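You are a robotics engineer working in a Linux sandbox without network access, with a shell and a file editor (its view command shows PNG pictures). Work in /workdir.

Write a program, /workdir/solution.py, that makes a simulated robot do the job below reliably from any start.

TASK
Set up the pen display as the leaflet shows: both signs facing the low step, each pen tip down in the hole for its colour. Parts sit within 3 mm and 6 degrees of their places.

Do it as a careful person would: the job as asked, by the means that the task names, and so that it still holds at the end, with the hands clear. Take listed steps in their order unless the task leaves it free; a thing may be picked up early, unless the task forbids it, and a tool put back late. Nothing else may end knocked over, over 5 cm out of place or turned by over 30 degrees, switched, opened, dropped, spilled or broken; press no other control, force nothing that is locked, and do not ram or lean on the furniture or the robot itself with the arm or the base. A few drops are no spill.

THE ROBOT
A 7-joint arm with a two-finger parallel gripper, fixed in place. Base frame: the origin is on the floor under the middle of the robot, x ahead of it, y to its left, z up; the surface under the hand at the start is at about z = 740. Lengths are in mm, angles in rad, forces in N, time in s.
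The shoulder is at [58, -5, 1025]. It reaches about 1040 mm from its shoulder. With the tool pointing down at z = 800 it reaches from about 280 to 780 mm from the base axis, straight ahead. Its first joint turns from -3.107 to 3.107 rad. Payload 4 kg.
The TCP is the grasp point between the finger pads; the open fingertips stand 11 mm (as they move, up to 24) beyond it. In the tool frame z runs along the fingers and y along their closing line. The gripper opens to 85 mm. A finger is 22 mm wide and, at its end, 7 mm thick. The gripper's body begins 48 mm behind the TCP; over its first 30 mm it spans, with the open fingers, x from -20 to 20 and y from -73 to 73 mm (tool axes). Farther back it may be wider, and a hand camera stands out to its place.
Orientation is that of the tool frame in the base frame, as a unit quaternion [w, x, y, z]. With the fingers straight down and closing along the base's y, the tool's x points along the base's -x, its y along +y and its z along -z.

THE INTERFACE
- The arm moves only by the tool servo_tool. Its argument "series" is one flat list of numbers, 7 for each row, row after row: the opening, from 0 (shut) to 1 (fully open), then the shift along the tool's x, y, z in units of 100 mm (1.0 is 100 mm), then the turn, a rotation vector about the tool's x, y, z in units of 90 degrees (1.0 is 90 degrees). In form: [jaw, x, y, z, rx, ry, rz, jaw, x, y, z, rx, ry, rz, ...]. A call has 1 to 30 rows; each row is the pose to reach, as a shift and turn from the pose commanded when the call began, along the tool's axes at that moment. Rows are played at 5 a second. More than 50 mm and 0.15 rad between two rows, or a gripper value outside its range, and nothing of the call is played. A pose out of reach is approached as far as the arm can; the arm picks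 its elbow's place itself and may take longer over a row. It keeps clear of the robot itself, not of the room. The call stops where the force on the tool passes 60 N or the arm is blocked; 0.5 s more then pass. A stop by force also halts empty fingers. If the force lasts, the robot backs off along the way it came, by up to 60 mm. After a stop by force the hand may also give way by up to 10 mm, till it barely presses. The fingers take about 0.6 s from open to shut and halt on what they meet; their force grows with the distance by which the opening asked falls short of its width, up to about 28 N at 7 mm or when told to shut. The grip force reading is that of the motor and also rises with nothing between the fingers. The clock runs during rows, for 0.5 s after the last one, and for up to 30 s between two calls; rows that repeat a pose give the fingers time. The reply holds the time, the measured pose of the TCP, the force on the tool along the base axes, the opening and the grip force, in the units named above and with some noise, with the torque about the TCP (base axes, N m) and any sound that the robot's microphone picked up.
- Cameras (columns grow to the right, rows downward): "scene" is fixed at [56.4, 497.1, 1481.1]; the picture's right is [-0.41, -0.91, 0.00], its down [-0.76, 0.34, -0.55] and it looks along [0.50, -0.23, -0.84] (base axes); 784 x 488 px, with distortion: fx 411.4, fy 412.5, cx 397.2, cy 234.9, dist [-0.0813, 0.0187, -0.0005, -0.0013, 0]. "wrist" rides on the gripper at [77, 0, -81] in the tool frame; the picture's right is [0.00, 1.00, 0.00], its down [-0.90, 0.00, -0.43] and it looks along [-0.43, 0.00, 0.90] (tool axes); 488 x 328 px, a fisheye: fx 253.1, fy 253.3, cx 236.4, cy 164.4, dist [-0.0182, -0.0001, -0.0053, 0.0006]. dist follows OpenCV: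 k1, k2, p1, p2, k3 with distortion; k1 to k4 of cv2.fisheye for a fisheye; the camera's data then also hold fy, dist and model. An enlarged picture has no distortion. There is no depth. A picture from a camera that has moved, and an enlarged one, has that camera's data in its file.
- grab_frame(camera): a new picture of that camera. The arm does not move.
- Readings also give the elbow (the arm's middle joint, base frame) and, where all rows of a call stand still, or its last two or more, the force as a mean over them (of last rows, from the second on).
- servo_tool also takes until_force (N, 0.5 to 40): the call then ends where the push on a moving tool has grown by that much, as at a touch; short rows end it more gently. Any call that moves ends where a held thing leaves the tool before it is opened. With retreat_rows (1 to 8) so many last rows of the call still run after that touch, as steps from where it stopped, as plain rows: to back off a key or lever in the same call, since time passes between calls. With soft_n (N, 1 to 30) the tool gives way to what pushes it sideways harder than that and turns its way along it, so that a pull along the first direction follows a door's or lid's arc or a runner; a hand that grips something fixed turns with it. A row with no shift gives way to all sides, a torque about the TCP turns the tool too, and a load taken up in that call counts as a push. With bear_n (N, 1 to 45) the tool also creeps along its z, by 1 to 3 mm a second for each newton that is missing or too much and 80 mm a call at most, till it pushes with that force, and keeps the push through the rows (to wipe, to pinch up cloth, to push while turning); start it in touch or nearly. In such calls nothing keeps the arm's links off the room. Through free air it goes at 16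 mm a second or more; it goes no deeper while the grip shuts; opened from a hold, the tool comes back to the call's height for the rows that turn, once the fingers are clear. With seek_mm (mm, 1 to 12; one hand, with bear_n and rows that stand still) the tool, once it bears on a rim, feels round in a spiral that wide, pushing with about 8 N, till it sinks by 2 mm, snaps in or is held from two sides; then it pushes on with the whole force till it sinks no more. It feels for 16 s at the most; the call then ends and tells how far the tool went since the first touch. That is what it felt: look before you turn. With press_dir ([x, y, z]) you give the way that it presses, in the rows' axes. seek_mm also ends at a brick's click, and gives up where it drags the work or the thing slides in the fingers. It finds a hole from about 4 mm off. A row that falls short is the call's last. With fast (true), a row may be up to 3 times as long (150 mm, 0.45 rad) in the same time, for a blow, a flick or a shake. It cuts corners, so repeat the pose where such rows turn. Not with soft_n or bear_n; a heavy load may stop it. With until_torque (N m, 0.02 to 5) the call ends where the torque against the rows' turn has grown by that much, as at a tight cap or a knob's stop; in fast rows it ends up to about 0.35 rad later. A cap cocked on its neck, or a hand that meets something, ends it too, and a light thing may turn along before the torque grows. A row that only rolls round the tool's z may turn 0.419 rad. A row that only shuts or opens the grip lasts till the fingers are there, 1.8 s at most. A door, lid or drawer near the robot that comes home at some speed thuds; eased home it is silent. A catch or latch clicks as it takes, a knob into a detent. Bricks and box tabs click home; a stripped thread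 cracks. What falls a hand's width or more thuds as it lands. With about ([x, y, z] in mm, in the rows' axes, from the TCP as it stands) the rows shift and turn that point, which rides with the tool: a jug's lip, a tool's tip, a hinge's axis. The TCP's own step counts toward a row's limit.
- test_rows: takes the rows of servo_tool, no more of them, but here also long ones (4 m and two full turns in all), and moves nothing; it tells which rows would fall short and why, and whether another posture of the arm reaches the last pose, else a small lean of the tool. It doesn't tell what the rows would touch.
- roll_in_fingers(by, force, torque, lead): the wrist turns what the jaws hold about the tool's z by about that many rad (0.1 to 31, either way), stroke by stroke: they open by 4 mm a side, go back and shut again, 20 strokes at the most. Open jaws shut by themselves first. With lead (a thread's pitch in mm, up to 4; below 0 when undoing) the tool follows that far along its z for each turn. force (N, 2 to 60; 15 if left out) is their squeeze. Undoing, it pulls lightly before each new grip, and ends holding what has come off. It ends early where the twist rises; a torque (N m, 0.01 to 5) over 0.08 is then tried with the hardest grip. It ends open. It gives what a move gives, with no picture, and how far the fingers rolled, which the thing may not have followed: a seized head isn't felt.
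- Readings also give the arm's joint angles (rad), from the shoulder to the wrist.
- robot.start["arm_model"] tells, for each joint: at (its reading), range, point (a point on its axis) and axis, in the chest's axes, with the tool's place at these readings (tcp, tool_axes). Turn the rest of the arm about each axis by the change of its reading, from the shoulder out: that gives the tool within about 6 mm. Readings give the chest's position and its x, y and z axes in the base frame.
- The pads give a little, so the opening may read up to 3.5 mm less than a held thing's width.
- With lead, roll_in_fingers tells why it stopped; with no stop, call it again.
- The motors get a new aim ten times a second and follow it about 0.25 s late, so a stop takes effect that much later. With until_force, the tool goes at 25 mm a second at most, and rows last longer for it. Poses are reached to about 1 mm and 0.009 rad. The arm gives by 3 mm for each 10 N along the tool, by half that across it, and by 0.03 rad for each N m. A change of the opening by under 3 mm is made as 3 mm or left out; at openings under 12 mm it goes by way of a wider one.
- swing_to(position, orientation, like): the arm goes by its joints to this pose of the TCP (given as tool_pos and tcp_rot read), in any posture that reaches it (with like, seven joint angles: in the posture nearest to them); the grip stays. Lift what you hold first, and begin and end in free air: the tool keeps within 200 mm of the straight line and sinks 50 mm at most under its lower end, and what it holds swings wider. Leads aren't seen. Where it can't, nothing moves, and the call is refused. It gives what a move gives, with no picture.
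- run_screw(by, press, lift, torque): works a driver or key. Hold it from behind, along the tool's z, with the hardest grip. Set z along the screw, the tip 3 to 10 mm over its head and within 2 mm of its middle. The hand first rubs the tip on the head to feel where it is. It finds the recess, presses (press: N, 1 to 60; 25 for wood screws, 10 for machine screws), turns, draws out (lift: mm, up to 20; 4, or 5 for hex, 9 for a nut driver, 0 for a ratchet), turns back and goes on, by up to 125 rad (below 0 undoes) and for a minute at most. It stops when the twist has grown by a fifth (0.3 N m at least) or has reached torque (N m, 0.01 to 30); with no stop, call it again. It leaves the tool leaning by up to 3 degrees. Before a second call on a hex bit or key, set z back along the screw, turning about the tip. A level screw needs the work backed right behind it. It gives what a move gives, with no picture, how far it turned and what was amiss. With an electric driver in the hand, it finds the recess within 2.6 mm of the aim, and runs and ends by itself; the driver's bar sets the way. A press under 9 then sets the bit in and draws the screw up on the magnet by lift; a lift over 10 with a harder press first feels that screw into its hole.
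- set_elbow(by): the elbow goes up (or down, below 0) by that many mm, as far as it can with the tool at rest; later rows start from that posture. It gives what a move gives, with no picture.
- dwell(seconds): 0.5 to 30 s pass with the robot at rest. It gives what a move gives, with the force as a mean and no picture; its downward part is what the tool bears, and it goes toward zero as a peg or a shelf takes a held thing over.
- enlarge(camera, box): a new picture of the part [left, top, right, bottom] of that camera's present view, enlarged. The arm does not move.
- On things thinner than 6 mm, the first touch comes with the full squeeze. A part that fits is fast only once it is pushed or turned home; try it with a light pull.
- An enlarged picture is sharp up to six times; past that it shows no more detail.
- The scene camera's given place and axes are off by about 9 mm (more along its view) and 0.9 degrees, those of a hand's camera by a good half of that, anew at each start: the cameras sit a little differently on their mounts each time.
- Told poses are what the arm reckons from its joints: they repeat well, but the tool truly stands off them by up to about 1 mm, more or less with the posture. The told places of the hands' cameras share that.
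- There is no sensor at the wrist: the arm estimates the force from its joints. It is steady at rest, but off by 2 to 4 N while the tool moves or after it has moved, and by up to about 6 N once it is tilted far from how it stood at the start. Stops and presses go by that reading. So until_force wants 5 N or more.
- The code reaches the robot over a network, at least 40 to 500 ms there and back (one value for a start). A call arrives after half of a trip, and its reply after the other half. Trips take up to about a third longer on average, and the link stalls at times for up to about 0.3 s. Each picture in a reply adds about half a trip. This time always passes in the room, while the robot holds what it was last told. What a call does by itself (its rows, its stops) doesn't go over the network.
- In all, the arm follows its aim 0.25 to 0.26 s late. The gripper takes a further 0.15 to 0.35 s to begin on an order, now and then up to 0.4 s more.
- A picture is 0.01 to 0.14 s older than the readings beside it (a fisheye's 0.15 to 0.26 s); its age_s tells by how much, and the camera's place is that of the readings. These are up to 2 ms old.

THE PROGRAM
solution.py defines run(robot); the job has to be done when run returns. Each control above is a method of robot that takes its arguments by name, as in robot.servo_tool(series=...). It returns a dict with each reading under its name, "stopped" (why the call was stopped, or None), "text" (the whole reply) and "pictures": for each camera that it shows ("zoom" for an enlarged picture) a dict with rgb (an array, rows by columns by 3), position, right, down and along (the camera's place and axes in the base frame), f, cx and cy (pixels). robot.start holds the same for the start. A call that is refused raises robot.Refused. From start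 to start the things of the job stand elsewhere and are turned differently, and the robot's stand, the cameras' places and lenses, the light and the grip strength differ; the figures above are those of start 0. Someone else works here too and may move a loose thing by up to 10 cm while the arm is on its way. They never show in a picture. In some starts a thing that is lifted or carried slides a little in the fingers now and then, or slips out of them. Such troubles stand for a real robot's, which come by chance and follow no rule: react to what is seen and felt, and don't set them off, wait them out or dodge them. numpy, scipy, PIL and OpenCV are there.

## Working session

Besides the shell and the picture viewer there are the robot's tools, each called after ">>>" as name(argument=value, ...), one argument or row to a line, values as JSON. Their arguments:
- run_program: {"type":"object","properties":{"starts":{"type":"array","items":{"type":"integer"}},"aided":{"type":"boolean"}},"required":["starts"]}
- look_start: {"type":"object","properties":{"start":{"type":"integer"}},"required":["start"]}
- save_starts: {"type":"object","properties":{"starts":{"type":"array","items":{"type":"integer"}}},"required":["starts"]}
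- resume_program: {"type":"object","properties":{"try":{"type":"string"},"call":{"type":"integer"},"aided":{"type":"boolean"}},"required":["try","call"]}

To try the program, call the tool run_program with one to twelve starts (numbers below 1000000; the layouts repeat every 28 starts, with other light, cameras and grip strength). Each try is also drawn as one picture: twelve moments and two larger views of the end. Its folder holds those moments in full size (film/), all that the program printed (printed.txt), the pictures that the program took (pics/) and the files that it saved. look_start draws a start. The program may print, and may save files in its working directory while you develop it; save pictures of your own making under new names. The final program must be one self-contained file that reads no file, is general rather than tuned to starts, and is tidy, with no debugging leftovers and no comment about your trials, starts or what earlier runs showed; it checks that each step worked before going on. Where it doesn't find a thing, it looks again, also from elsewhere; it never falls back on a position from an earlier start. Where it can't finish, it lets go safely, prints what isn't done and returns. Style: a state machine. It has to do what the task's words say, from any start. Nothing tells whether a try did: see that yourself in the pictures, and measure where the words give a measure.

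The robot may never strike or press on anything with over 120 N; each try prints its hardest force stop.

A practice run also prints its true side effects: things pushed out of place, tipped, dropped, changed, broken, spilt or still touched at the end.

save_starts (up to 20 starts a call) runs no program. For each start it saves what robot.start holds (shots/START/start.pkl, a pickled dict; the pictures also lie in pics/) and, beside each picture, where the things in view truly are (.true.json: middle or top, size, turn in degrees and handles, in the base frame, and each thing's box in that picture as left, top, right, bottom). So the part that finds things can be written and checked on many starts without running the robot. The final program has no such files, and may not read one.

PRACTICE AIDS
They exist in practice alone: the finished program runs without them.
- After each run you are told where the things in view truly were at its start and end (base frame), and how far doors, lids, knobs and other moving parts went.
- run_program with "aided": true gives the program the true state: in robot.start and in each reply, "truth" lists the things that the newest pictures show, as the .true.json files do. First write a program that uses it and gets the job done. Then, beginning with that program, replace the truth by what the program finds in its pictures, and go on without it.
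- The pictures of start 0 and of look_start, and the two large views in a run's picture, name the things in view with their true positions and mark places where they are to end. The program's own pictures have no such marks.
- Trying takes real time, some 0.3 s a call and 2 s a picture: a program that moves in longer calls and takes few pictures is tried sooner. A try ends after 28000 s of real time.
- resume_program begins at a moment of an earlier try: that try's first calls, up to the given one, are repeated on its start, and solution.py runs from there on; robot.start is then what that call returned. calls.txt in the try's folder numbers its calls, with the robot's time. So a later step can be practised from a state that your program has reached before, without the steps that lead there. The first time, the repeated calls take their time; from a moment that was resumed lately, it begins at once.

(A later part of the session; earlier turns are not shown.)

```bash
cd /workdir/dev && ls && wc -l p*.py && cat mk.sh && cat p3_arm.py
```

```text
a.png
b.png
c.png
cat.py
clean1.py
dbg.py
downs.py
e2.py
e3.py
ed.py
faults.txt
held_data.py
hooks.py
lay.py
lg.sh
lib0.py
m0.png
m12.png
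m18.png
m24.png
m6.png
mk.sh
mode.txt
mont.py
off.py
p1_geom.py
p2_vision.py
p3_arm.py
p4_world.py
p5_look.py
p6_move.py
p7_job.py
pen_test.py
plan_test.py
rec_test.py
rect.py
resume.txt
sheet.py
summ.py
t.py
t1.py
t10.py
t11.py
t12.py
t13.py
t14.py
t15.py
t16.py
t2.py
t2b.py
t3.py
t4.py
t5.py
t6.py
t7.py
t8.py
t9.py
unused.py
x_run.py
   235 p1_geom.py
   264 p2_vision.py
   216 p3_arm.py
   337 p4_world.py
   233 p5_look.py
   197 p6_move.py
   575 p7_job.py
    34 pen_test.py
    29 plan_test.py
  2120 total
#!/bin/bash
# mk.sh        -> development build (with log lines);  mk.sh final -> clean build
cd /workdir/dev
if [ "$1" = final ]; then cat p[0-9]_*.py | grep -v '#dbg' > ../solution.py
else cat p[0-9]_*.py dbg.py $1 > ../solution.py; fi
python3 -m py_compile ../solution.py

# ---------------------------------------------------------------- arm and cameras

class Trouble(Exception):
    """A step did not work out."""


def reading_pose(reply):
    w, x, y, z = reply["tcp_rot"]
    return pose(reply["tool_pos"], Rotation.from_quat([x, y, z, w]).as_rotvec())


def camera_pose(picture):
    axes = np.array([picture["right"], picture["down"], picture["along"]], float).T
    return pose(picture["position"], Rotation.from_matrix(axes).as_rotvec())


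class Arm:
    """Moves the tool to poses in the base frame. T is where it stands, aim where it would if nothing pushed it."""

    known = True

    def __init__(self, robot):
        self.robot = robot
        self.jaw = 1.0
        self.note(robot.start)
        self.aim = self.T
        model = robot.start["arm_model"]
        shoulder, elbow, wrist = (np.array(model["point"][k], float) for k in (1, 3, 5))
        self.shoulder = np.array([*model["point"][0][:2], shoulder[2]]) + robot.start["chest position"]
        self.wrist = np.array([0, 0, -np.linalg.norm(wrist - model["tcp"])])
        self.links = np.linalg.norm(elbow - shoulder), np.linalg.norm(wrist - elbow)
        self.most_bend = model["range"][5][1] - 0.1

    def note(self, reply):
        self.reply = reply
        self.T = reading_pose(reply)
        self.width = float(reply["grip_width"])
        self.force = np.array(reply["force"], float)
        self.joints = np.array(reply["joint angles"], float)

    @property
    def holding(self):
        return self.jaw == 0 and self.width > 1.5 and "left the tool" not in str(self.reply["stopped"])

    def series(self, poses):
        back, rows = inv(self.aim), []
        for T in poses:
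            d = twist(back @ T)
            rows += [self.jaw, *d[:3] / 100, *d[3:] / (np.pi / 2)]
        return [float(v) for v in rows]

    def play(self, poses, touching=False, **options):
        """Runs through the poses. Tells whether the last one was reached without a stop."""
        for k in range(0, len(poses), 20):
            part = poses[k:k + 20]
            self.note(self.robot.servo_tool(series=self.series(part), **options))
            stopped = bool(self.reply["stopped"])
            unfinished = k + 20 < len(poses)
            self.aim = part[-1] if (touching or unfinished) and not stopped else self.T
            if self.jaw == 0 and not self.holding:
                self.jaw = 0.2
                raise Trouble("the fingers are empty")
            if stopped:
                return False
        return True

    def line(self, goal, step=25.0, start=None):
        start = self.aim if start is None else start
        turn = Rotation.from_matrix(goal[:3, :3] @ start[:3, :3].T).as_rotvec()
        way = goal[:3, 3] - start[:3, 3]
        n = int(max(1, np.ceil(np.linalg.norm(way) / step), np.ceil(np.linalg.norm(turn) / 0.135)))
        return [shift(*way * k / n) @ turn_about(start[:3, 3], turn * k / n) @ start for k in range(1, n + 1)]

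    def move(self, goal, step=25.0, **options):
        return self.play(self.line(goal, step) + [goal], **options)

    def open_to(self, width, goal=None):
        self.jaw = float(np.clip(width / 85, 0, 1))
        self.play([self.aim if goal is None else goal] * 3, touching=True)

    def keep_elbow_up(self):
        if self.reply["elbow"][2] < self.shoulder[2] + 130 and self.stretch(self.T) < -60:
            log("  elbow", self.reply["elbow"], self.joints)  #dbg
            self.note(self.robot.set_elbow(by=300))
            self.aim = self.T
            log("  elbow", self.reply["elbow"], self.joints)  #dbg

    @property
    def twisted(self):
        """Whether the shoulder leans back or the upper arm is rolled far round, so that joints near their limits."""
        return self.joints[1] < -0.2 or abs(self.joints[2]) > 2.2

    def unwind(self, height):
        """Swings into the usual posture, with the hand at this height in front of the robot."""
        bearing = float(np.clip(np.arctan2(self.T[1, 3], self.T[0, 3]), -0.8, 0.8))
        goal = hand_down([*(self.shoulder[:2] + 450 * np.array([np.cos(bearing), np.sin(bearing)])), height], bearing)
        log("  unwind", self.joints)  #dbg
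        self.note(self.robot.swing_to(position=goal[:3, 3].tolist(), like=[bearing, 0.3, 0, 1.2, 0, 1.6, 0],
                                      orientation=np.roll(Rotation.from_matrix(goal[:3, :3]).as_quat(), 1).tolist()))
        self.aim = self.T
        log("  unwound", self.joints)  #dbg

    def roll_at(self, goal):
        """The wrist's roll at the goal, with the camera facing away from the robot as zero."""
        return wrap(yaw_of(goal) - np.arctan2(goal[1, 3], goal[0, 3]))

    def stretch(self, T):
        """How far out of easy reach T is (too far, too near, or the wrist bent too much); below zero within it."""
        (upper, fore), way = self.links, apply(T, self.wrist) - self.shoulder
        far = np.linalg.norm(way)
        slope = np.arcsin(way[2] / far) - angle_of((far ** 2 + fore ** 2 - upper ** 2) / (2 * far * fore))
        bend = angle_of(np.cos(slope) * unit(way[:2]) @ T[:2, 2] + np.sin(slope) * T[2, 2])
        near = max(265 - np.linalg.norm(way[:2]), 300 - far)
        return max(far - (upper + fore - 10), 4 * near, 600 * (bend - self.most_bend))

    def headroom(self, T, most):
        """How far the tool can rise from T, up to most."""
        return next((h - 2 for h in np.arange(2, most, 2) if self.stretch(shift(0, 0, h) @ T) > 0), most)

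    def reachable(self, T, pivot=None):
        """T, tipped toward or away from the robot, about the pivot or the TCP, by as much as it takes to reach it."""
        pivot = T[:3, 3] if pivot is None else pivot
        axis = unit(np.cross(pivot - self.shoulder, UP))
        tipped = (turn_about(pivot, axis * lean) @ T for step in np.arange(0, 1.0, 0.02) for lean in (step, -step))
        return next((E for E in tipped if self.stretch(E) <= 0), T)

    def crossing(self, start, goal):
        """Poses on a way between two poses that keeps off the robot's stand and the wrist within its range."""
        sweep_angle = wrap(np.arctan2(goal[1, 3], goal[0, 3]) - np.arctan2(start[1, 3], start[0, 3]))
        roll = self.joints[6] + wrap(self.roll_at(start) - self.joints[6])
        slack = np.clip(self.joints[6] - roll, -0.3, 0.3)
        spin = wrap(self.roll_at(goal) + slack) - slack - roll + sweep_angle
        if abs(spin) > 5.5 and abs(roll + wrap(spin) - sweep_angle) < np.pi + 0.15:
            spin = wrap(spin)
        tilt = twist(inv(flat(0, 0, 0, spin) @ start) @ goal)[3:]
        way = goal[:3, 3] - start[:3, 3]
        n = int(max(2, np.ceil(np.linalg.norm(way) / 29), np.ceil((abs(spin) + np.linalg.norm(tilt)) / 0.13)))
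        least = min(300, *(np.linalg.norm(E[:2, 3] - self.shoulder[:2]) for E in (start, goal)))
        poses = []
        for s in np.arange(n + 1) / n:
            T = flat(0, 0, 0, spin * s) @ start @ pose(turn=tilt * s)
            T[:3, 3] = start[:3, 3] + way * s
            out = T[:2, 3] - self.shoulder[:2]
            T[:2, 3] = self.shoulder[:2] + unit(out) * max(np.linalg.norm(out), least)
            poses.append(T)
        return poses

    def through(self, poses, step=30.0):
        """The poses with so many between them that no row is too long."""
        rows, last = [], self.aim
        for T in poses:
            rows += self.line(T, step, last)
            last = T
        return rows


class Eyes:
    """Takes pictures, without their colour cast, and keeps the hand camera's true place on the hand."""

    def __init__(self, robot, arm):
        self.robot, self.arm = robot, arm
        first = robot.start["pictures"]["wrist"]
        self.told_mount = inv(arm.T) @ camera_pose(first)
        self.mount = self.told_mount
        colours = np.reshape(first["rgb"], (-1, 3)).astype(float)
        self.white = np.sqrt(3) * np.median(unit(colours[colours.sum(1) >= np.median(colours.sum(1))]), 0)
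        self.lens = self.hand_view(first)

    def hand_view(self, picture):
        balanced = dict(picture, rgb=picture["rgb"] / self.white)
        return View(balanced, camera_pose(picture) @ inv(self.told_mount), self.mount, self.arm.width)

    def wide(self):
        return self.hand_view(self.robot.grab_frame(camera="wrist")["pictures"]["wrist"])

    def close(self, shape, T, others, margin=10):
        """An enlarged picture of the hand camera that holds what it can see of the shape."""
        self.lens.carrier, self.lens.mount, self.lens.width = self.arm.T, self.mount, self.arm.width
        points, _ = visible_edges(shape, T, self.lens, others)
        if not len(points):
            return self.wide()
        pixels = self.lens.pixels(apply(T, points))
        size = np.array(self.lens.valid.shape[::-1], float)
        low, high = np.clip(pixels.min(0) - margin, 0, size), np.clip(pixels.max(0) + margin, 0, size)
        half = np.clip((high - low) / 2, 45, 160)
        middle = np.clip((low + high) / 2, half, size - half)
        box = [float(v) for v in (*(middle - half), *(middle + half))]
        return self.hand_view(self.robot.enlarge(camera="wrist", box=box)["pictures"]["zoom"])


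def calibrate(views, poses, mount):
    """The hand camera's mount and the base's pose that agree best with all views of the base.

    poses holds the base as fitted to each view alone."""
    readings = []
    for view, T in zip(views, poses):
        offsets, weights, _, points = edge_terms(BASE, T, view, [], 1.5)
        at, normals = normals_in(view, inv(view.camera) @ T, *visible_edges(BASE, T, view, []))
        readings.append((view, points, at + offsets[:, None] * normals, normals, weights))
    start = flat(*np.mean([T[:2, 3] for T in poses], 0), TABLE_Z + 24, yaw_of(poses[0]))
    weights = np.concatenate([r[4] for r in readings])
    spread = np.array([5, 5, 5, 0.012, 0.012, 0.012, 20, 20, 0.15, 1e-4, 1e-4, 0.1])

    def misses(x):
        base, eye = start @ untwist(x[6:]), mount @ untwist(x[:6])
        return np.concatenate([((view.project(apply(inv(view.carrier @ eye) @ base, points)) - seen) * normals).sum(1)
                               for view, points, seen, normals, _ in readings])

    x = np.zeros(12)
    for scale in (100, 10, 3, 1.5, 1, 1, 1):
        miss = misses(x)
        slopes = np.stack([(misses(x + 1e-5 * axis) - miss) / 1e-5 for axis in np.eye(12)], -1)
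        w = 0.1 * weights / (1 + (miss / scale) ** 2)
        x -= np.linalg.solve((slopes.T * w) @ slopes + np.diag(spread ** -2.0), (slopes.T * w) @ miss + x / spread ** 2)
    return mount @ untwist(x[:6]), start @ untwist(x[6:]), float(np.percentile(np.abs(misses(x)[weights > 0.2]), 85))
```

```bash
cd /workdir/dev && cat p6_move.py
```

```text
# ---------------------------------------------------------------- moving among the things

DRAG_OPENING = 36
SWING_HEIGHT = TABLE_Z + 440


class Transfer:
    """One move of a part: the grasp, the seat that it goes to and its pose there, in the holder's frame."""

    def __init__(self, grasp, seat, seated, cost):
        self.grasp, self.seat, self.seated, self.cost = grasp, seat, seated, cost

    @property
    def T(self):
        return self.seat.holder.T @ self.seated


def strokes(kind, way, length):
    """Poses of the fingertips on a part's upper face for dragging it this way, each with how far they and the part go.

    They press behind its middle, so that its leading edge doesn't dig in. A pen that goes sideways rolls:
    half as far as the fingertips, and only until it nears their edge."""
    across = QUARTER_TURNS[1::2]
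    if kind is not PENS:
        holds = [(yaw, lean, 11 * np.sign(lean)) for yaw in (QUARTER_TURNS if kind is SIDES else across)
                 for lean in (0.15, -0.15, 0.4, -0.4, 0.6, -0.6)]
    elif abs(way[0]) > 0.5:
        holds = [(yaw, 0, edge) for yaw in across for edge in (0, 7, -7)]
    else:
        return [(hand_down((9 - gain) * way, yaw), 2 * gain, gain) for gain in (16, 11, 6, 3) for yaw in across]
    return [(hand_down(-5 * way, yaw, lean) @ shift(-edge), length, length) for yaw, lean, edge in holds]


class Mover:
    """Chooses poses and ways for the hand that keep clear of the things and within the arm's reach."""

    def __init__(self, arm, world):
        self.arm, self.world = arm, world

    def body(self, T):
        """Points all over the hand at T and what it holds, with room for that to slide and swing down."""
        points = [apply(T, hand_points(round(self.arm.width))[::3])]
        for part in self.world.parts:
            if part.holder is self.arm:
                overhang = np.linalg.norm((apply(T @ part.local, part.kind.balance) - apply(T, (0, 0, 10)))[:2])
                points += [apply(T @ part.local, part.kind.points) - sag * UP for sag in (0, 20 + 1.6 * overhang)]
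        return np.vstack(points)

    def rising(self, T, height):
        """The way up from T: straight as far as the arm reaches, then tipping."""
        height = max(height, 0)
        return [T, shift(0, 0, self.arm.headroom(T, height)) @ T, self.arm.reachable(shift(0, 0, height) @ T)]

    def sinking(self, T):
        """The way down to T from the hand's present height."""
        return self.rising(T, self.arm.aim[2, 3] - T[2, 3])[::-1]

    def above(self, T, least, margin):
        """T raised until the hand is over all that stands within margin of it."""
        return self.rising(T, max(least, self.world.lift_needed(self.body(T), margin)))[-1]

    def run_up(self, pick, opening):
        """A pose behind a grasp that the hand can come straight down to, past the part itself."""
        def room(T):
            return min(self.world.gap(apply(T, hand_points(opening)) + h * UP, most=2) for h in range(0, 140, 10))

        return max((shift(0, 0, 6) @ pick @ shift(0, 0, -back) for back in (24, 36, 48)), key=room)

    def vantage(self, target, yaw, distance):
        """A pose from which the hand camera has the target in the clear part of its picture."""
        target = np.asarray(target, float)
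        for far in distance + 30 * np.arange(8):
            T = self.arm.reachable(hand_down(target + (far - 81) * UP, yaw) @ shift(0.27 * far - 77), target)
            if self.world.gap(self.body(T)) > 20:
                break
        return T

    def legs_to(self, goal):
        """The way to the goal: straight if that is free, else over the things between and then down.

        The elbow may sink where the hand tips much, so that is done high up."""
        arm, world = self.arm, self.world
        path = arm.crossing(arm.aim, goal)
        tipping = max(goal[2, 2], arm.aim[2, 2]) > -0.7 and apart(goal, arm.aim)[1] > 0.3
        if not tipping and all(world.gap(self.body(T)) >= 30 and arm.stretch(T) < 2 for T in path):
            return [path]
        level = max(TABLE_Z + 330 * tipping, *(T[2, 3] + max(world.lift_needed(self.body(T)), 0) for T in path))
        for height in level + np.array([0, 20, 40, 70]):
            across = [arm.reachable(shift(0, 0, height - T[2, 3]) @ T) for T in path]
            if all(world.gap(self.body(T)) >= 14 for T in across):
                break
        log("  way", round(min(world.gap(self.body(T)) for T in across), 1), "level", round(height))  #dbg
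        return [self.rising(arm.aim, height - arm.aim[2, 3]) + across, self.rising(goal, height - goal[2, 3])[::-1]]

    def travel(self, goal):
        arm = self.arm
        for last_try in (False, False, True):
            if arm.twisted or last_try:
                arm.play(arm.through(self.rising(arm.aim, SWING_HEIGHT - arm.aim[2, 3])))
                arm.unwind(SWING_HEIGHT)
            for leg in self.legs_to(goal):
                if not arm.play(arm.through(leg) + leg[-1:]):
                    log("  travel stop", arm.reply["stopped"], arm.joints)  #dbg
                    if np.linalg.norm(arm.force) > 15:
                        raise Trouble("the hand met something on its way")
                    break
                arm.keep_elbow_up()
            distance, angle = apart(goal, arm.T)
            if distance < 5 and angle < 0.04:
                return
            log("  travel miss", distance, angle, arm.reply["stopped"], arm.joints)  #dbg
        raise Trouble("the hand did not get there")

    # ---- choosing grasps

    def hand_cost(self, part, T, opening, lift):
        """How awkward it is to have the hand at T, and to come and go; infinite where it lacks room or reach."""
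        stretch, roll = self.arm.stretch(shift(0, 0, lift) @ T), abs(self.arm.roll_at(T))
        if T[2, 2] > -0.45 or stretch > 7:
            return np.inf
        points, gap = apply(T, hand_points(opening)), 2.0
        for up, back in ((1.5, 0), (1.5, 15), (6, 24), (20, 0), (30, 30)):
            gap = self.world.gap(points + up * UP - back * T[:3, 2], part, most=gap)
            if gap < -1:
                return np.inf
        return 2 - gap + 0.3 * max(stretch + 5, 0) + 0.15 * roll + 2 * max(roll - 2.7, 0)

    def puts(self, part, seat, grasps, onward):
        """The moves into the seat. onward(T) is the cost of what has to follow from there."""
        spins = part.kind.spins if seat is part.seat or part.kind is PENS else HALF_TURNS
        for spin in spins if seat.local[2, 2] > 0.9 else [0]:
            seated = seat.local @ flat(0, 0, 0, spin)
            rest = onward(seat.holder.T @ seated)
            for grasp in grasps if rest < np.inf else ():
                hand = seat.holder.T @ shift(0, -60 * seat.tilt) @ seated @ grasp.T
                cost = self.hand_cost(part, hand, grasp.parting, seat.sink + 8)
                looks_back = 1 + (seated @ grasp.T)[1, 0] if seat is part.seat else 0
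                if cost < np.inf:
                    yield Transfer(grasp, seat, seated, rest + cost + grasp.cost + 3 * looks_back)

    def cheapest(self, part, T, moves):
        """The cheapest of the moves for a part at T, with its whole cost; infinite if none can take it there."""
        lift, best = self.world.lift_to_free(part, T), (np.inf, None)
        for move in moves:
            if move.cost < best[0]:
                cost = move.cost + self.hand_cost(part, T @ move.grasp.T, move.grasp.opening, lift)
                cost += 4 * part.failed_grasps.count(move.grasp)
                best = min(best, (cost, move), key=lambda option: option[0])
        return best

    def routes(self, part, grasps):
        """Yields the moves into the part's seat, then those that come one, two and three new grasps before them."""
        seats, moves = [part.seat], None
        for _ in range(4):
            later = moves and [move for move in moves if move.grasp in part.kind.grasps]
            found = [move for seat in seats for move in self.puts(
                part, seat, grasps, lambda T: 0.0 if later is None else self.cheapest(part, T, later)[0])]
            moves = list({move.grasp: move for move in sorted(found, key=lambda move: -move.cost)}.values())[::-1]
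            yield moves
            seats = self.world.stopovers(part)

    def plan(self, part):
        """The part's next move, if any: to its seat or, where no grasp serves at both ends, to a stopover."""
        options = (self.cheapest(part, part.T, moves) for moves in self.routes(part, part.kind.grasps))
        return next((move for cost, move in options if cost < np.inf), None)

    def replan(self, part, grasp):
        """The next move, if any, of a part that is held in this grasp."""
        return next((move for moves in self.routes(part, part.kind.grasps + [grasp]) for move in moves
                     if move.grasp is grasp), None)

    def drag_ways(self, part):
        """Yields places for the fingertips on a part that they can't get round, with their step and the part's."""
        world, top, points = self.world, part.kind.upper_face(part.T), apply(part.T, part.kind.points)
        if top[2, 2] < 0.9 or np.ptp(points @ top[:3, 2]) > 40:
            return
        moves = [move for moves in self.routes(part, part.kind.grasps) for move in moves]
        room = min(world.gap(points + 3 * UP, part), 1.0)

        def steps(way, length):
            return [shift(*top[:3, :3] @ way * length * k) for k in (0, 0.4, 0.8, 1)]

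        for length in (16, 30, 45, 60, 80, 110, 140, 175):
            for angle in EIGHTH_TURNS[[2, 6, 0, 4, 1, 3, 5, 7]][:4 if part.kind is PENS else 8]:
                way = np.array([np.cos(angle), np.sin(angle), 0])
                slide = steps(way, length)
                if (all(world.gap(apply(step, points) + 3 * UP, part) >= room for step in slide)
                        and all(self.cheapest(part, step @ part.T, moves)[0] < np.inf for step in slide[2:])):
                    options = [(top @ tips @ shift(0, 0, -finger_reach(DRAG_OPENING)), steps(way, stroke), gain)
                               for tips, stroke, gain in strokes(part.kind, way, length)]
                    costs = [sum(self.hand_cost(part, step @ hand, DRAG_OPENING, 0) for step in path) - 2 * gain
                             for hand, path, gain in options]
                    if min(costs) < np.inf:
                        hand, path, gain = options[np.argmin(costs)]
                        yield hand, path[-1], steps(way, gain)[-1]
```

```bash
cd /workdir/dev && sed -n 1,300p p7_job.py
```

```text
# ---------------------------------------------------------------- the job

TROUBLES_PER_PART, TROUBLES_IN_ALL = 20, 30

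# Where a part is set down, attempt after attempt: steps along and across the fingers' pads.
NUDGES = [(0, 0), (0, 0), (0.5, 0), (-0.5, 0), (0, 0.6), (0, -0.6), (1, 0), (-1, 0), (2, 0), (-2, 0), (0, 0)]


class Job:
    """The state machine. Each state does one step, checks it and returns the next state, or raises Trouble."""

    def __init__(self, robot):
        self.robot = robot
        self.arm = Arm(robot)
        self.eyes = Eyes(robot, self.arm)
        self.world = World(self.arm)
        self.mover = Mover(self.arm, self.world)
        self.overviews = []
        self.part = self.transfer = self.origin = None
        self.attempts = self.troubles = 0
        self.surveyed = False

    def run(self):
        state = self.find_base
        state = resume(self) or state  #dbg
        while state:
            state = hook(self, state) or state  #dbg
            try:
                state = state()
            except (Trouble, self.robot.Refused) as trouble:
                print(f"{state.__name__} {self.part.name if self.part else ''}: {trouble}")
                log("TROUBLE", trouble, self.arm.reply["t"], self.arm.width, self.arm.reply["stopped"])  #dbg
                state = self.after_trouble(state)
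        missing = [part.name for part in self.world.parts if not part.done]
        print("Not done: " + ", ".join(missing) if missing else "The pen display is set up.")
        verdict(self)  #dbg

    def after_trouble(self, state):
        self.troubles += 1
        if self.part:
            self.part.troubles += 1
        if state in (self.approach, self.take):
            self.part.failed_grasps.append(self.transfer.grasp)
        if state == self.park:
            return None
        if (state == self.put_back and self.arm.holding) or self.troubles > TROUBLES_IN_ALL + 2:
            return self.park
        return self.recover

    # ---- looking

    def facing(self, target):
        """The yaw that keeps the wrist's present roll over the target."""
        return np.arctan2(target[1], target[0]) + np.clip(self.arm.roll_at(self.arm.T), -2.2, 2.2)

    def yaws_round(self, target, heading, count):
        """Two yaws across a heading and, as a third, one along it, in the order in which the wrist comes to them."""
        bearing = np.arctan2(target[1], target[0])
        rolls = wrap(heading + QUARTER_TURNS - bearing)
        chosen = [rolls[1], rolls[3], min(rolls[::2], key=abs)][:count]
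        return bearing + np.array(sorted(chosen, reverse=bool(self.arm.roll_at(self.arm.T) > 0)))

    def go_and_see(self, target, distance, yaw=None):
        self.mover.travel(self.mover.vantage(target, self.facing(target) if yaw is None else yaw, distance))

    def look_round(self, centre, radius):
        """Goes over centre and then round it, and yields a wide view from each place."""
        bearing = np.arctan2(centre[1], centre[0])
        spots = [(0, 0)] + [(radius * np.cos(a), radius * np.sin(a)) for a in bearing + np.roll(QUARTER_TURNS, -1)]
        for k, spot in enumerate(spots):
            target = np.array([*np.add(centre[:2], spot), TABLE_Z])
            target[:2] = unit(target[:2]) * np.clip(np.linalg.norm(target[:2]), 380, 700)
            self.go_and_see(target, 420, np.arctan2(target[1], target[0]) + 1.3 * (-1) ** k)
            yield self.eyes.wide()

    def spot_holder(self, holder, views, centre, half):
        """Searches the views for the holder. Tells whether it is there."""
        shape, others = self.world.dressed(holder)
        spread = ON_TABLE if self.surveyed or holder is not self.world.base else ROUGH
        fit = find_level(holder, shape, centre, half, views, others, spread)
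        log("  spot", holder.name, twist(fit.T), round(fit.share, 2), fit.count)  #dbg
        if fit.good(0.6, 100):
            holder.set(fit.T)
        return fit.good(0.6, 100)

    def find_holder(self, holder, centre, half):
        if not any(self.spot_holder(holder, [view], centre, half) for view in self.look_round(centre, 0.6 * half)):
            self.troubles += 5
            raise Trouble(f"the {holder.name} is nowhere to be seen")

    def find_again(self, holder):
        """Finds a holder that seemed to have moved. If it has not, it shows poorly, and less is asked of its fits."""
        before = holder.T
        self.find_holder(holder, holder.centre, 200)
        distance, angle = apart(before, holder.T)
        if distance < 2 and angle < 0.015:
            holder.least_share = max(holder.least_share - 0.1, 0.35)

    def measure_holder(self, holder):
        """Fits the holder and its load to a new picture. Returns that view, or None if the holder isn't there."""
        shape, others = self.world.dressed(holder)
        view = self.eyes.close(shape, holder.T, others)
        fit = hunt(shape, flat(*holder.T[:2, 3], holder.height, yaw_of(holder.T)), [view], others, ON_TABLE)
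        log("  holder", holder.name, twist(inv(holder.T) @ fit.T), round(fit.share, 2), fit.count)  #dbg
        if fit.good(holder.least_share):
            holder.set(fit.T)
        return view if fit.good(holder.least_share) or fit.blind else None

    def measure_part(self, part, *spreads, views=None):
        """Fits the part to the views or a new one, with more doubt only where that fits clearly better.

        Tells whether it is there."""
        others, best = self.world.solids(part), None
        views = views or [self.eyes.close(part.shape, part.T, others, 18)]
        for spread in spreads:
            fit = fit_near(part, part.T, views, others, spread)
            if best is None or fit.share > best.share + 0.08:
                best = fit
            log("  part", twist(inv(part.T) @ fit.T), round(fit.share, 2), fit.count)  #dbg
            if best.good(0.75, 20):
                break
        seen = best.good(0.45 if part.kind is PENS else 0.6, 20)
        if seen and part.kind is not PENS:
            part.set(best.T)
        return seen or best.blind

    def measure_held(self):
        """Follows a part that has slid in the fingers, as far as the camera can tell."""
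        part, tool = self.part, inv(self.part.local)
        if self.transfer.grasp.width > 20:
            self.measure_part(part, doubt([1.5, 0.5, 1.5], [0.006, 0.02, 0.006], tool),
                              doubt([5, 0.5, 7], [0.01, 0.12, 0.01], tool))
        elif part.kind is SIDES:
            others = self.world.solids(part)
            fit = fit_steps(part.T, self.eyes.close(SIDE, part.T, others, 18), others, tool)
            log("  steps", twist(inv(part.T) @ fit.T), round(fit.share, 2), fit.count)  #dbg
            if self.world.can_be_at(part, fit.T):
                part.set(fit.T)
        elif part.kind is not PENS:
            self.measure_part(part, doubt([2.5, 0.5, 0.01], [0.006, 1e-4, 0.006], shift(*tool[:3, 3])))

    def examine(self, part, T):
        """The fit of a part that is expected near T, to pictures from several sides."""
        world, centre, pen, views = self.world, apply(T, part.shape.middle), part.kind is PENS, []
        others = world.solids(part)
        for yaw in self.yaws_round(centre, main_direction(apply(T, part.kind.points)), 3 if pen else 2):
            self.go_and_see(centre, max(250, TABLE_Z + 320 - centre[2]), yaw)
            views.append(unexplained(self.eyes.close(part.shape, T, others, 50), part, world))
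        for seat in world.seats_for(part) if pen else ():
            if np.linalg.norm(seat.T[:2, 3] - centre[:2]) < 60 and pen_stands(part.hue, seat.T, views, others):
                return Fit(seat.T, 1.0, 300)
        fits = loose_fits(part, T, views, others)
        for fit in fits:
            fit.T = world.rested(part, fit.T)
            log("  examine", twist(fit.T), round(fit.share, 2), fit.count, world.can_be_at(part, fit.T), round(world.gap(apply(fit.T, part.kind.points), part), 1))  #dbg
        fits = [fit for fit in fits
                if world.can_be_at(part, fit.T) and world.gap(apply(fit.T, part.kind.points), part) < 8]
        return ranked(fits + [Fit(T, 0, 0)])[0]

    def display_views(self, target, distance, count):
        """Views of the display from its front and back, and a third one from a side."""
        base, views = self.world.base, []
        for yaw in self.yaws_round(target, yaw_of(base.T), count):
            self.go_and_see(target, distance, yaw)
            views.append(self.measure_holder(base))
        if not all(views):
            raise Trouble("the base is not where it was")
        return views

    def settle(self, part, seat, seated):
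        """Notes the part as sitting in the seat if it was measured there. Tells whether it was."""
        miss, angle = part.kind.miss(seat.holder.T @ seated, part.T)
        log("  settle", twist(inv(seat.holder.T @ seated) @ part.T), round(miss, 2)) if miss < 5 and angle < 0.4 else 0  #dbg
        sits = miss < 1 and angle < (0.07 if seat is part.seat else 0.035)
        if sits:
            part.sit(seat, seated)
        return sits

    def found_at(self, part, T):
        """Notes where the part was found: in a seat, or loose."""
        part.rest_on(None, T)
        seats = self.world.free(self.world.rests[part.kind] + [part.seat])
        any(self.settle(part, seat, seat.local @ flat(0, 0, 0, spin))
            for seat in seats for spin in (part.kind.spins if seat is part.seat else QUARTER_TURNS))

    # ---- states: getting to know the table

    def find_base(self):
        arm, base = self.arm, self.world.base
        self.part, self.surveyed, self.overviews = None, False, []
        found = not self.troubles and self.spot_holder(base, [self.eyes.lens], arm.T[:3, 3], 500)
        arm.play(arm.through(self.mover.rising(arm.T, TABLE_Z + 340 - arm.T[2, 3])))
        if not found:
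            self.find_holder(base, arm.T[:3, 3], 500)
        return self.calibrate

    def calibrate(self):
        """Learns from six views of the base how the hand camera sits."""
        eyes, base = self.eyes, self.world.base
        centre, views, poses = base.T[:3, 3], [], []
        for distance, roll in ((400, 2.1), (400, 0), (400, -2.1), (240, -2.1), (240, 0), (240, 2.1)):
            self.go_and_see(centre, distance, np.arctan2(centre[1], centre[0]) + roll)
            if distance > 300:
                self.overviews.append(eyes.wide())
            views.append(eyes.close(BASE, base.T, [], 16))
            poses.append(find_level(base, BASE, centre, 45, views[-1:], [], 2 * ROUGH).T)
            mount, T, residual = calibrate(views, poses, eyes.told_mount)
            if residual > 2.0:
                raise Trouble("the views of the base disagree")
            eyes.mount = mount
            base.set(T)
        log("  base", twist(T), "residual", residual, twist(inv(eyes.told_mount) @ mount))  #dbg
        for view in self.overviews:
            view.mount = eyes.mount
        return self.find_boards

    def find_boards(self):
        centre = self.world.base.centre
        for board in (self.world.pen_board, self.world.parts_board):
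            if not self.spot_holder(board, self.overviews, centre, 500):
                self.find_holder(board, centre, 500)
        return self.read_pen_board

    def read_pen_board(self):
        """Tells the pens apart by their colours, and the signs' faces by their print."""
        world, board, views = self.world, self.world.pen_board, []
        for side, y in ((1, 70), (-1, -20)):
            self.go_and_see(apply(board.T, (0, y, 20)), 360, yaw_of(board.T) + side * np.pi / 2)
            views.append(self.measure_holder(board))
        if not all(views):
            raise Trouble("the pen board is not where it was")
        shares = np.array([[pen_colour(pen.hue, other.T, views, world.solids(other)) for other in world.pens]
                           for pen in world.pens])
        sockets = [world.pens[k].place for k in linear_sum_assignment(-shares)[1]]
        log("  colours", shares[linear_sum_assignment(-shares)])  #dbg
        for pen, socket in zip(world.pens, sockets):
            pen.sit(socket, socket.local)
        for sign in world.signs:
            if not faces_front(sign.shape, sign.T, views, world.solids(sign)):
                sign.local = sign.local @ flat(0, 0, 0, np.pi)
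        self.surveyed, self.part = True, world.riser
        world.riser.last_pose = world.parts_board.T @ flat(70, 60, 0, np.pi / 2)
        return self.search

    # ---- states: moving one part

    def choose(self):
        """Picks a part of the leaflet's next step that the fingers can get at. Without the stand, nothing follows."""
        waiting = [part for part in self.world.parts if not part.done]
        hopeful = [part for part in waiting if part.troubles < TROUBLES_PER_PART]
        self.part = None
        if any(part.kind in STAND and part not in hopeful for part in waiting):
            return self.park
        if not hopeful:
            return self.inspect
        for self.part in hopeful:
            if not self.part.known:
                return self.search
        due = [part for part in hopeful if part.step == hopeful[0].step]
        for self.part in due:
            self.transfer = self.mover.plan(self.part)
            if self.transfer:
                return self.approach
        self.part = min(due, key=lambda part: (part.place is not None, part.troubles))
        return self.drag

    def approach(self):
        """Goes over the part and makes sure that it is there."""
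        part = self.part
        log("  plan", self.transfer.seat.holder.name, twist(self.transfer.seated), "grasp", twist(self.transfer.grasp.T), round(self.transfer.cost, 1))  #dbg
        self.arm.jaw = self.transfer.grasp.opening / 85
        self.mover.travel(self.mover.above(part.T @ self.transfer.grasp.T, 50, 60))
        if part.kind is PENS and part.holder and not self.measure_holder(part.holder):
            raise Trouble(f"the {part.holder.name} is not where it was")
        if not self.measure_part(part, part.kind.play, 2.5 * part.kind.play):
            raise Trouble("it is not where it was")
        return self.take

    def take(self):
        arm, part, grasp = self.arm, self.part, self.transfer.grasp
        pick, lift = part.T @ grasp.T, self.world.lift_to_free(part, part.T)
        arm.play(arm.through(self.mover.sinking(self.mover.run_up(pick, grasp.opening)), 20))
        deeper, step, force, leeway, relief = (5, 1.5, 6, 2, 0) if grasp.shallow else (0, 5, 12, 3.5, 1.5)
        way, lowest = arm.through([shift(0, 0, 6) @ pick], 5), shift(0, 0, -deeper) @ pick
        if not arm.play(way + arm.line(lowest, step, way[-1]) + [lowest], until_force=force):
            log("  touch", arm.T[:3, 3] - pick[:3, 3], arm.force)  #dbg
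            if arm.T[2, 3] - pick[2, 3] > leeway:
                raise Trouble("the fingers met something")
            arm.move(shift(0, 0, relief) @ arm.aim)
        arm.open_to(0)
        log("  grip", arm.width, arm.force, twist(inv(pick) @ arm.T))  #dbg
        if not -3.7 < arm.width - grasp.width < 2.5:
            raise Trouble("the fingers closed on something else")
        self.origin, loose = arm.T, part.place is None
        part.rest_on(arm, arm.T @ untwist(twist(inv(arm.T) @ pick) * (1, 0, 1, 0, 1, 0)) @ inv(grasp.T))
        if part.kind is PENS and part.T[2, 2] > 0.9:
            arm.move(shift(*lift * part.T[:3, 2] / part.T[2, 2]) @ self.origin, step=8)
        else:
```

```bash
cd /workdir/dev && sed -n 300,580p p7_job.py
```

```text
        else:
            if loose:
                self.work_free()
            arm.move(shift(0, 0, max(lift, 13 * loose)) @ self.origin, step=8)
        log("  lifted", arm.force)  #dbg
        return self.carry

    def work_free(self):
        """Lifts a loose part a little. If it has jammed in a board, whose weight then shows, rocks it free."""
        arm, raised = self.arm, shift(0, 0, 13) @ self.origin
        arm.move(raised, step=3)
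        for turn in np.array([(0.12, 0, 0), (0, 0.1, 0), (0.2, 0, 0), (0, 0, 0.1)]):
            log("  rock?", arm.force)  #dbg
            if arm.force[2] < -3.6:
                arm.play(arm.through([raised @ pose(turn=turn), raised @ pose(turn=-turn), raised, raised, raised]))

    def hand_for(self, height, aside=(0, 0, 0)):
        """The tool's pose that puts the held part so high over its seat."""
        seat = self.transfer.seat
        frame = seat.holder.T @ shift(*seat.local[:3, 3])
        tipped = frame @ turn_about((0, 0, 16), (seat.tilt, 0, 0)) @ shift(0, 0, height) @ inv(frame)
        return shift(*aside) @ tipped @ self.transfer.T @ inv(self.part.local)

    def height(self):
        balance = self.part.kind.balance
        return apply(self.part.T, balance)[2] - apply(self.transfer.T, balance)[2]

    def has_swung(self):
        return apart(self.transfer.grasp.T, inv(self.part.local))[1] > 0.12

    def lower(self, poses, force):
        """Lowers the part until it touches. A touch higher than the seat's rim shows that it has slid by so much."""
        if self.arm.play(poses, until_force=force):
            return
        excess = self.height() - self.transfer.seat.sink - 1.5
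        log("  felt", self.height(), self.arm.force, str(self.arm.reply["stopped"])[:30])  #dbg
        if excess > 32:
            raise Trouble("something is in the way")
        if excess > 1:
            self.part.set(shift(0, 0, -excess) @ self.part.T)

    def carry(self):
        """Brings the part over its seat, looks whether that is still there, and goes down to it."""
        part, seat, self.attempts = self.part, self.transfer.seat, 0
        aside = -8 * seat.holder.T[:3, 1] * (part.kind is RAILS)
        self.mover.travel(self.mover.above(self.hand_for(seat.sink + 8, aside), 15, 25))
        self.measure_held()
        if self.has_swung():
            return self.rethink
        if not self.measure_holder(seat.holder):
            return self.follow_holder
        self.lower(self.arm.through(self.mover.sinking(self.hand_for(seat.sink + 8, aside)), 5), 12)
        return self.insert

    def rethink(self):
        """Finds a new move for a part that has swung in the fingers."""
        self.part.troubles += 1
        transfer = self.mover.replan(self.part, Grasp(inv(self.part.local), self.transfer.grasp.widths))
        if transfer is None or self.part.troubles >= TROUBLES_PER_PART:
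            return self.put_back
        self.transfer = transfer
        return self.carry

    def follow_holder(self):
        """Finds the base or board again, with the part in the hand."""
        self.find_again(self.transfer.seat.holder)
        return self.rethink

    def insert(self):
        """Lines the part up with its seat and lowers it; where it lands on a rim, lifts it for another attempt.

        A sign that stops a little high has one end on a rim; if it does so every time, it has slid in the fingers."""
        arm, part, seat = self.arm, self.part, self.transfer.seat
        pointed = part.kind is PENS and seat.sink > 0
        if self.height() < seat.sink + 5:
            arm.move(shift(0, 0, seat.sink + 8 - self.height()) @ arm.aim, step=6)
        if self.attempts == len(NUDGES):
            part.troubles += 1
            return self.put_back
        view = self.measure_holder(seat.holder)
        if not view:
            return self.follow_holder
        if pointed and (self.attempts or part.troubles):
            part.set(fit_pen_end(part.T, view, self.world.solids(part), inv(part.local)))
            if self.has_swung():
                return self.rethink
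        across = unit(arm.T[:3, 1] * (1, 1, 0))
        aside = (6 if pointed else 2) * np.dot(NUDGES[self.attempts], [np.cross(across, UP), across])
        self.attempts += 1
        arm.move(self.hand_for(seat.sink + 3, aside), step=6)
        if pointed:
            way = [self.hand_for(seat.sink - 20, aside), self.hand_for(seat.sink - 32), self.hand_for(seat.drop)]
        else:
            way = [self.hand_for(seat.drop, aside)]
        self.lower(arm.through(way + way[-1:], 4 if pointed else 2), 8)
        if seat.tilt and 6 < self.height() < 15:
            self.work_down()
        log("  down ", twist(inv(self.transfer.T) @ self.part.T), seat.holder.T[:3, :3].T @ arm.force)  #dbg
        self.measure_held()
        log("  seen ", twist(inv(self.transfer.T) @ self.part.T))  #dbg
        upright = apart(self.transfer.T, part.T)[1] < 0.06 + seat.tilt
        doubtful = part.kind in SIGNS and not seat.tilt and self.attempts < 7 and self.height() > 6
        return self.release if upright and self.height() < seat.caught and not doubtful else self.insert

    def work_down(self):
        """Works a tipped sign down whose notches rub on the sides. If it were pulled back, it could take them along."""
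        seat = self.transfer.seat
        for aside in (0, 1, -1):
            poses = [self.hand_for(seat.drop, k * seat.T[:3, 0]) for k in (aside, aside, 0, 0)]
            self.arm.play(self.arm.through(poses, 2), until_force=14)
            log("  work down", aside, self.height(), self.arm.force, str(self.arm.reply["stopped"])[:30])  #dbg
            if self.height() < 6:
                break

    def release(self):
        """Lets go and draws back. Behind a tipped part there is no room: there the hand leaves toward the front."""
        arm, seat = self.arm, self.transfer.seat
        back = arm.aim
        if seat.tilt:
            arm.open_to(self.transfer.grasp.parting, shift(*-0.8 * seat.T[:3, 1]) @ arm.aim)
            top = apply(seat.T, (0, 0, self.part.shape.high[2] - 2.5))
            back = turn_about(top, (0.22 - seat.tilt) * seat.T[:3, 0]) @ arm.aim
        else:
            arm.open_to(self.transfer.grasp.parting)
        self.part.rest_on(seat.holder, self.transfer.T)
        way = self.mover.rising(back @ shift(0, 0, -30), 30)
        arm.play(arm.through([back] + way + way[-1:], 10))
        if seat is not self.part.seat:
            return self.locate
        return self.check_pen if self.part.kind is PENS else self.check

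    def check(self):
        """Sees whether the part sits in its seat, a sign with its print to the front. If not, it is taken anew."""
        part, others = self.part, self.world.solids(self.part)
        views = self.display_views(part.centre, 250, 2) if part in self.world.signs else None
        if not self.measure_part(part, part.kind.play, ASKEW, views=views):
            raise Trouble("it is not in its place")
        if views and not faces_front(part.shape, part.T, views, others):
            return self.locate
        return self.choose if self.settle(part, self.transfer.seat, self.transfer.seated) else self.locate

    def check_pen(self):
        """Sees from two sides whether the pen stands in its hole."""
        arm, pen, others = self.arm, self.part, self.world.solids(self.part)
        views = [self.eyes.close(PEN, pen.T, others, 18)]
        self.go_and_see(pen.centre, 250, yaw_of(arm.T) - np.copysign(np.pi / 2, arm.roll_at(arm.T)))
        views.append(self.eyes.close(PEN, pen.T, others, 18))
        if not pen_stands(pen.hue, pen.T, views, others):
            return self.locate
        pen.sit(pen.seat, pen.local)
        return self.choose

    # ---- states: when something has gone wrong

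    def locate(self):
        """Measures a part that has been left somewhere for a new grasp."""
        self.part.troubles += 1
        fit = self.examine(self.part, self.part.T)
        if not fit.good(min(self.part.kind.clear_fit, 0.7)):
            return self.search
        self.found_at(self.part, fit.T)
        return self.choose

    def drag(self):
        """Drags a part with the fingertips to where they can get round it. It may catch, so each drag differs."""
        arm, part = self.arm, self.part
        ways = list(islice(self.mover.drag_ways(part), 2 * part.drags + 1))
        if not ways:
            part.troubles += 4
            raise Trouble("the fingers cannot get at it")
        hand, stroke, step = ways[2 * part.drags % len(ways)]
        part.drags += 1
        log("  drag", twist(hand), step[:3, 3])  #dbg
        arm.jaw = DRAG_OPENING / 85
        self.mover.travel(self.mover.above(hand, 30, 40))
        arm.play(arm.through(self.mover.sinking(shift(0, 0, 8) @ hand), 15))
        if arm.move(shift(0, 0, -6) @ hand, step=3, until_force=6):
            raise Trouble("it is not under the fingers")
        arm.play([arm.aim] * 4 + arm.line(stroke @ arm.aim, 3), bear_n=6, until_force=22)
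        part.rest_on(None, step @ part.T)
        arm.play(arm.through(self.mover.rising(arm.aim, 45), 10))
        return self.locate

    def put_back(self):
        """Sets the part down where it was taken."""
        arm, part = self.arm, self.part
        self.mover.travel(self.mover.above(self.origin, 30, 25))
        arm.play(arm.through(self.mover.sinking(self.origin), 4), until_force=8)
        arm.open_to(self.transfer.grasp.opening)
        part.rest_on(None, part.T)
        arm.play(arm.through(self.mover.rising(arm.aim @ shift(0, 0, -30), 30), 10))
        return self.survey

    def recover(self):
        """Gets the hand clear, then carries on with the part or looks at everything again."""
        arm, part = self.arm, self.part
        held = part is not None and part.holder is arm
        if held and arm.holding:
            hopeful = part.troubles < TROUBLES_PER_PART and self.troubles < TROUBLES_IN_ALL
            return self.carry if hopeful else self.put_back
        if held:
            part.lose()
        elif part is not None and part.known:
            part.rest_on(None, part.T)
        arm.open_to(max(arm.width + 6, 16))
        arm.play(arm.through(self.mover.rising(arm.aim, max(45, TABLE_Z + 250 - arm.aim[2, 3])), 10))
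        if self.troubles >= TROUBLES_IN_ALL:
            return self.park
        return self.survey if self.surveyed else self.find_base

    def survey(self):
        """Measures the base and the boards anew with the parts that wait on them, and finds one that has been moved."""
        for holder in self.world.holders:
            self.go_and_see(holder.centre, 400)
            if not self.measure_holder(holder):
                self.find_again(holder)
            for part in self.world.parts:
                if part.holder is holder and part.kind in STAND and not part.done:
                    self.measure_part(part, part.kind.play)
        return self.locate if self.part and self.part.known and self.part.troubles < TROUBLES_PER_PART else self.choose

    def search(self):
        """Looks for the part all round its last place. A clear fit ends the search; else all the views must choose."""
        part, views, tried, fits = self.part, [], [], []
        part.lose()
        for view in self.look_round(part.last_pose[:3, 3], 220):
            views.append(view)
            guesses = guess_poses(part, view, self.world)
            log("  guesses", [(twist(g.T).round(1).tolist(), round(g.share, 2), g.count) for g in guesses[:4]])  #dbg
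            for guess in guesses[:3]:
                if not any(part.kind.alike(guess.T, T) for T in tried):
                    tried.append(guess.T)
                    fit = self.examine(part, guess.T)
                    if fit.good(part.kind.clear_fit):
                        self.found_at(part, fit.T)
                        return self.choose
                    fits += [fit] * fit.good(0.62)
        if not fits:
            part.troubles += 3
            raise Trouble("it is nowhere to be seen")
        others, spread = self.world.solids(part), 0.1 * loosely(part)
        self.found_at(part, max(fits, key=lambda fit: fit.share * fit_near(part, fit.T, views, others, spread).share).T)
        return self.choose

    # ---- states: the end

    def inspect(self):
        """Looks the whole display over. A sign or pen that has left its place is set in again."""
        world = self.world
        views = self.display_views(apply(world.base.T, (0, 0, 90)), 330, 3)
        for part in [part for part in world.signs + world.pens if part.done]:
            if part.kind is PENS:
                stays = pen_stands(part.hue, part.T, views, world.solids(part))
            else:
                fit = hunt(part.shape, part.T, views, world.solids(part), 2 * part.kind.play)
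                log("  inspect", part.name, twist(inv(part.T) @ fit.T), round(fit.share, 2), fit.count)  #dbg
                stays = fit.good(0.45) and part.kind.miss(part.T, fit.T)[0] < 1.3
            if not stays:
                self.part = part
                raise Trouble("it has left its place")
        return self.park

    def park(self):
        """Leaves the hand empty, open and well over the table."""
        arm = self.arm
        if arm.holding:
            arm.move(shift(0, 0, TABLE_Z - arm.aim[2, 3]) @ arm.aim, step=5, until_force=8)
            arm.open_to(arm.width + 14)
            self.part.lose()
        arm.play(arm.through(self.mover.rising(arm.aim, TABLE_Z + 340 - arm.aim[2, 3])))
        arm.open_to(85)
        return None


def run(robot):
    Job(robot).run()
```

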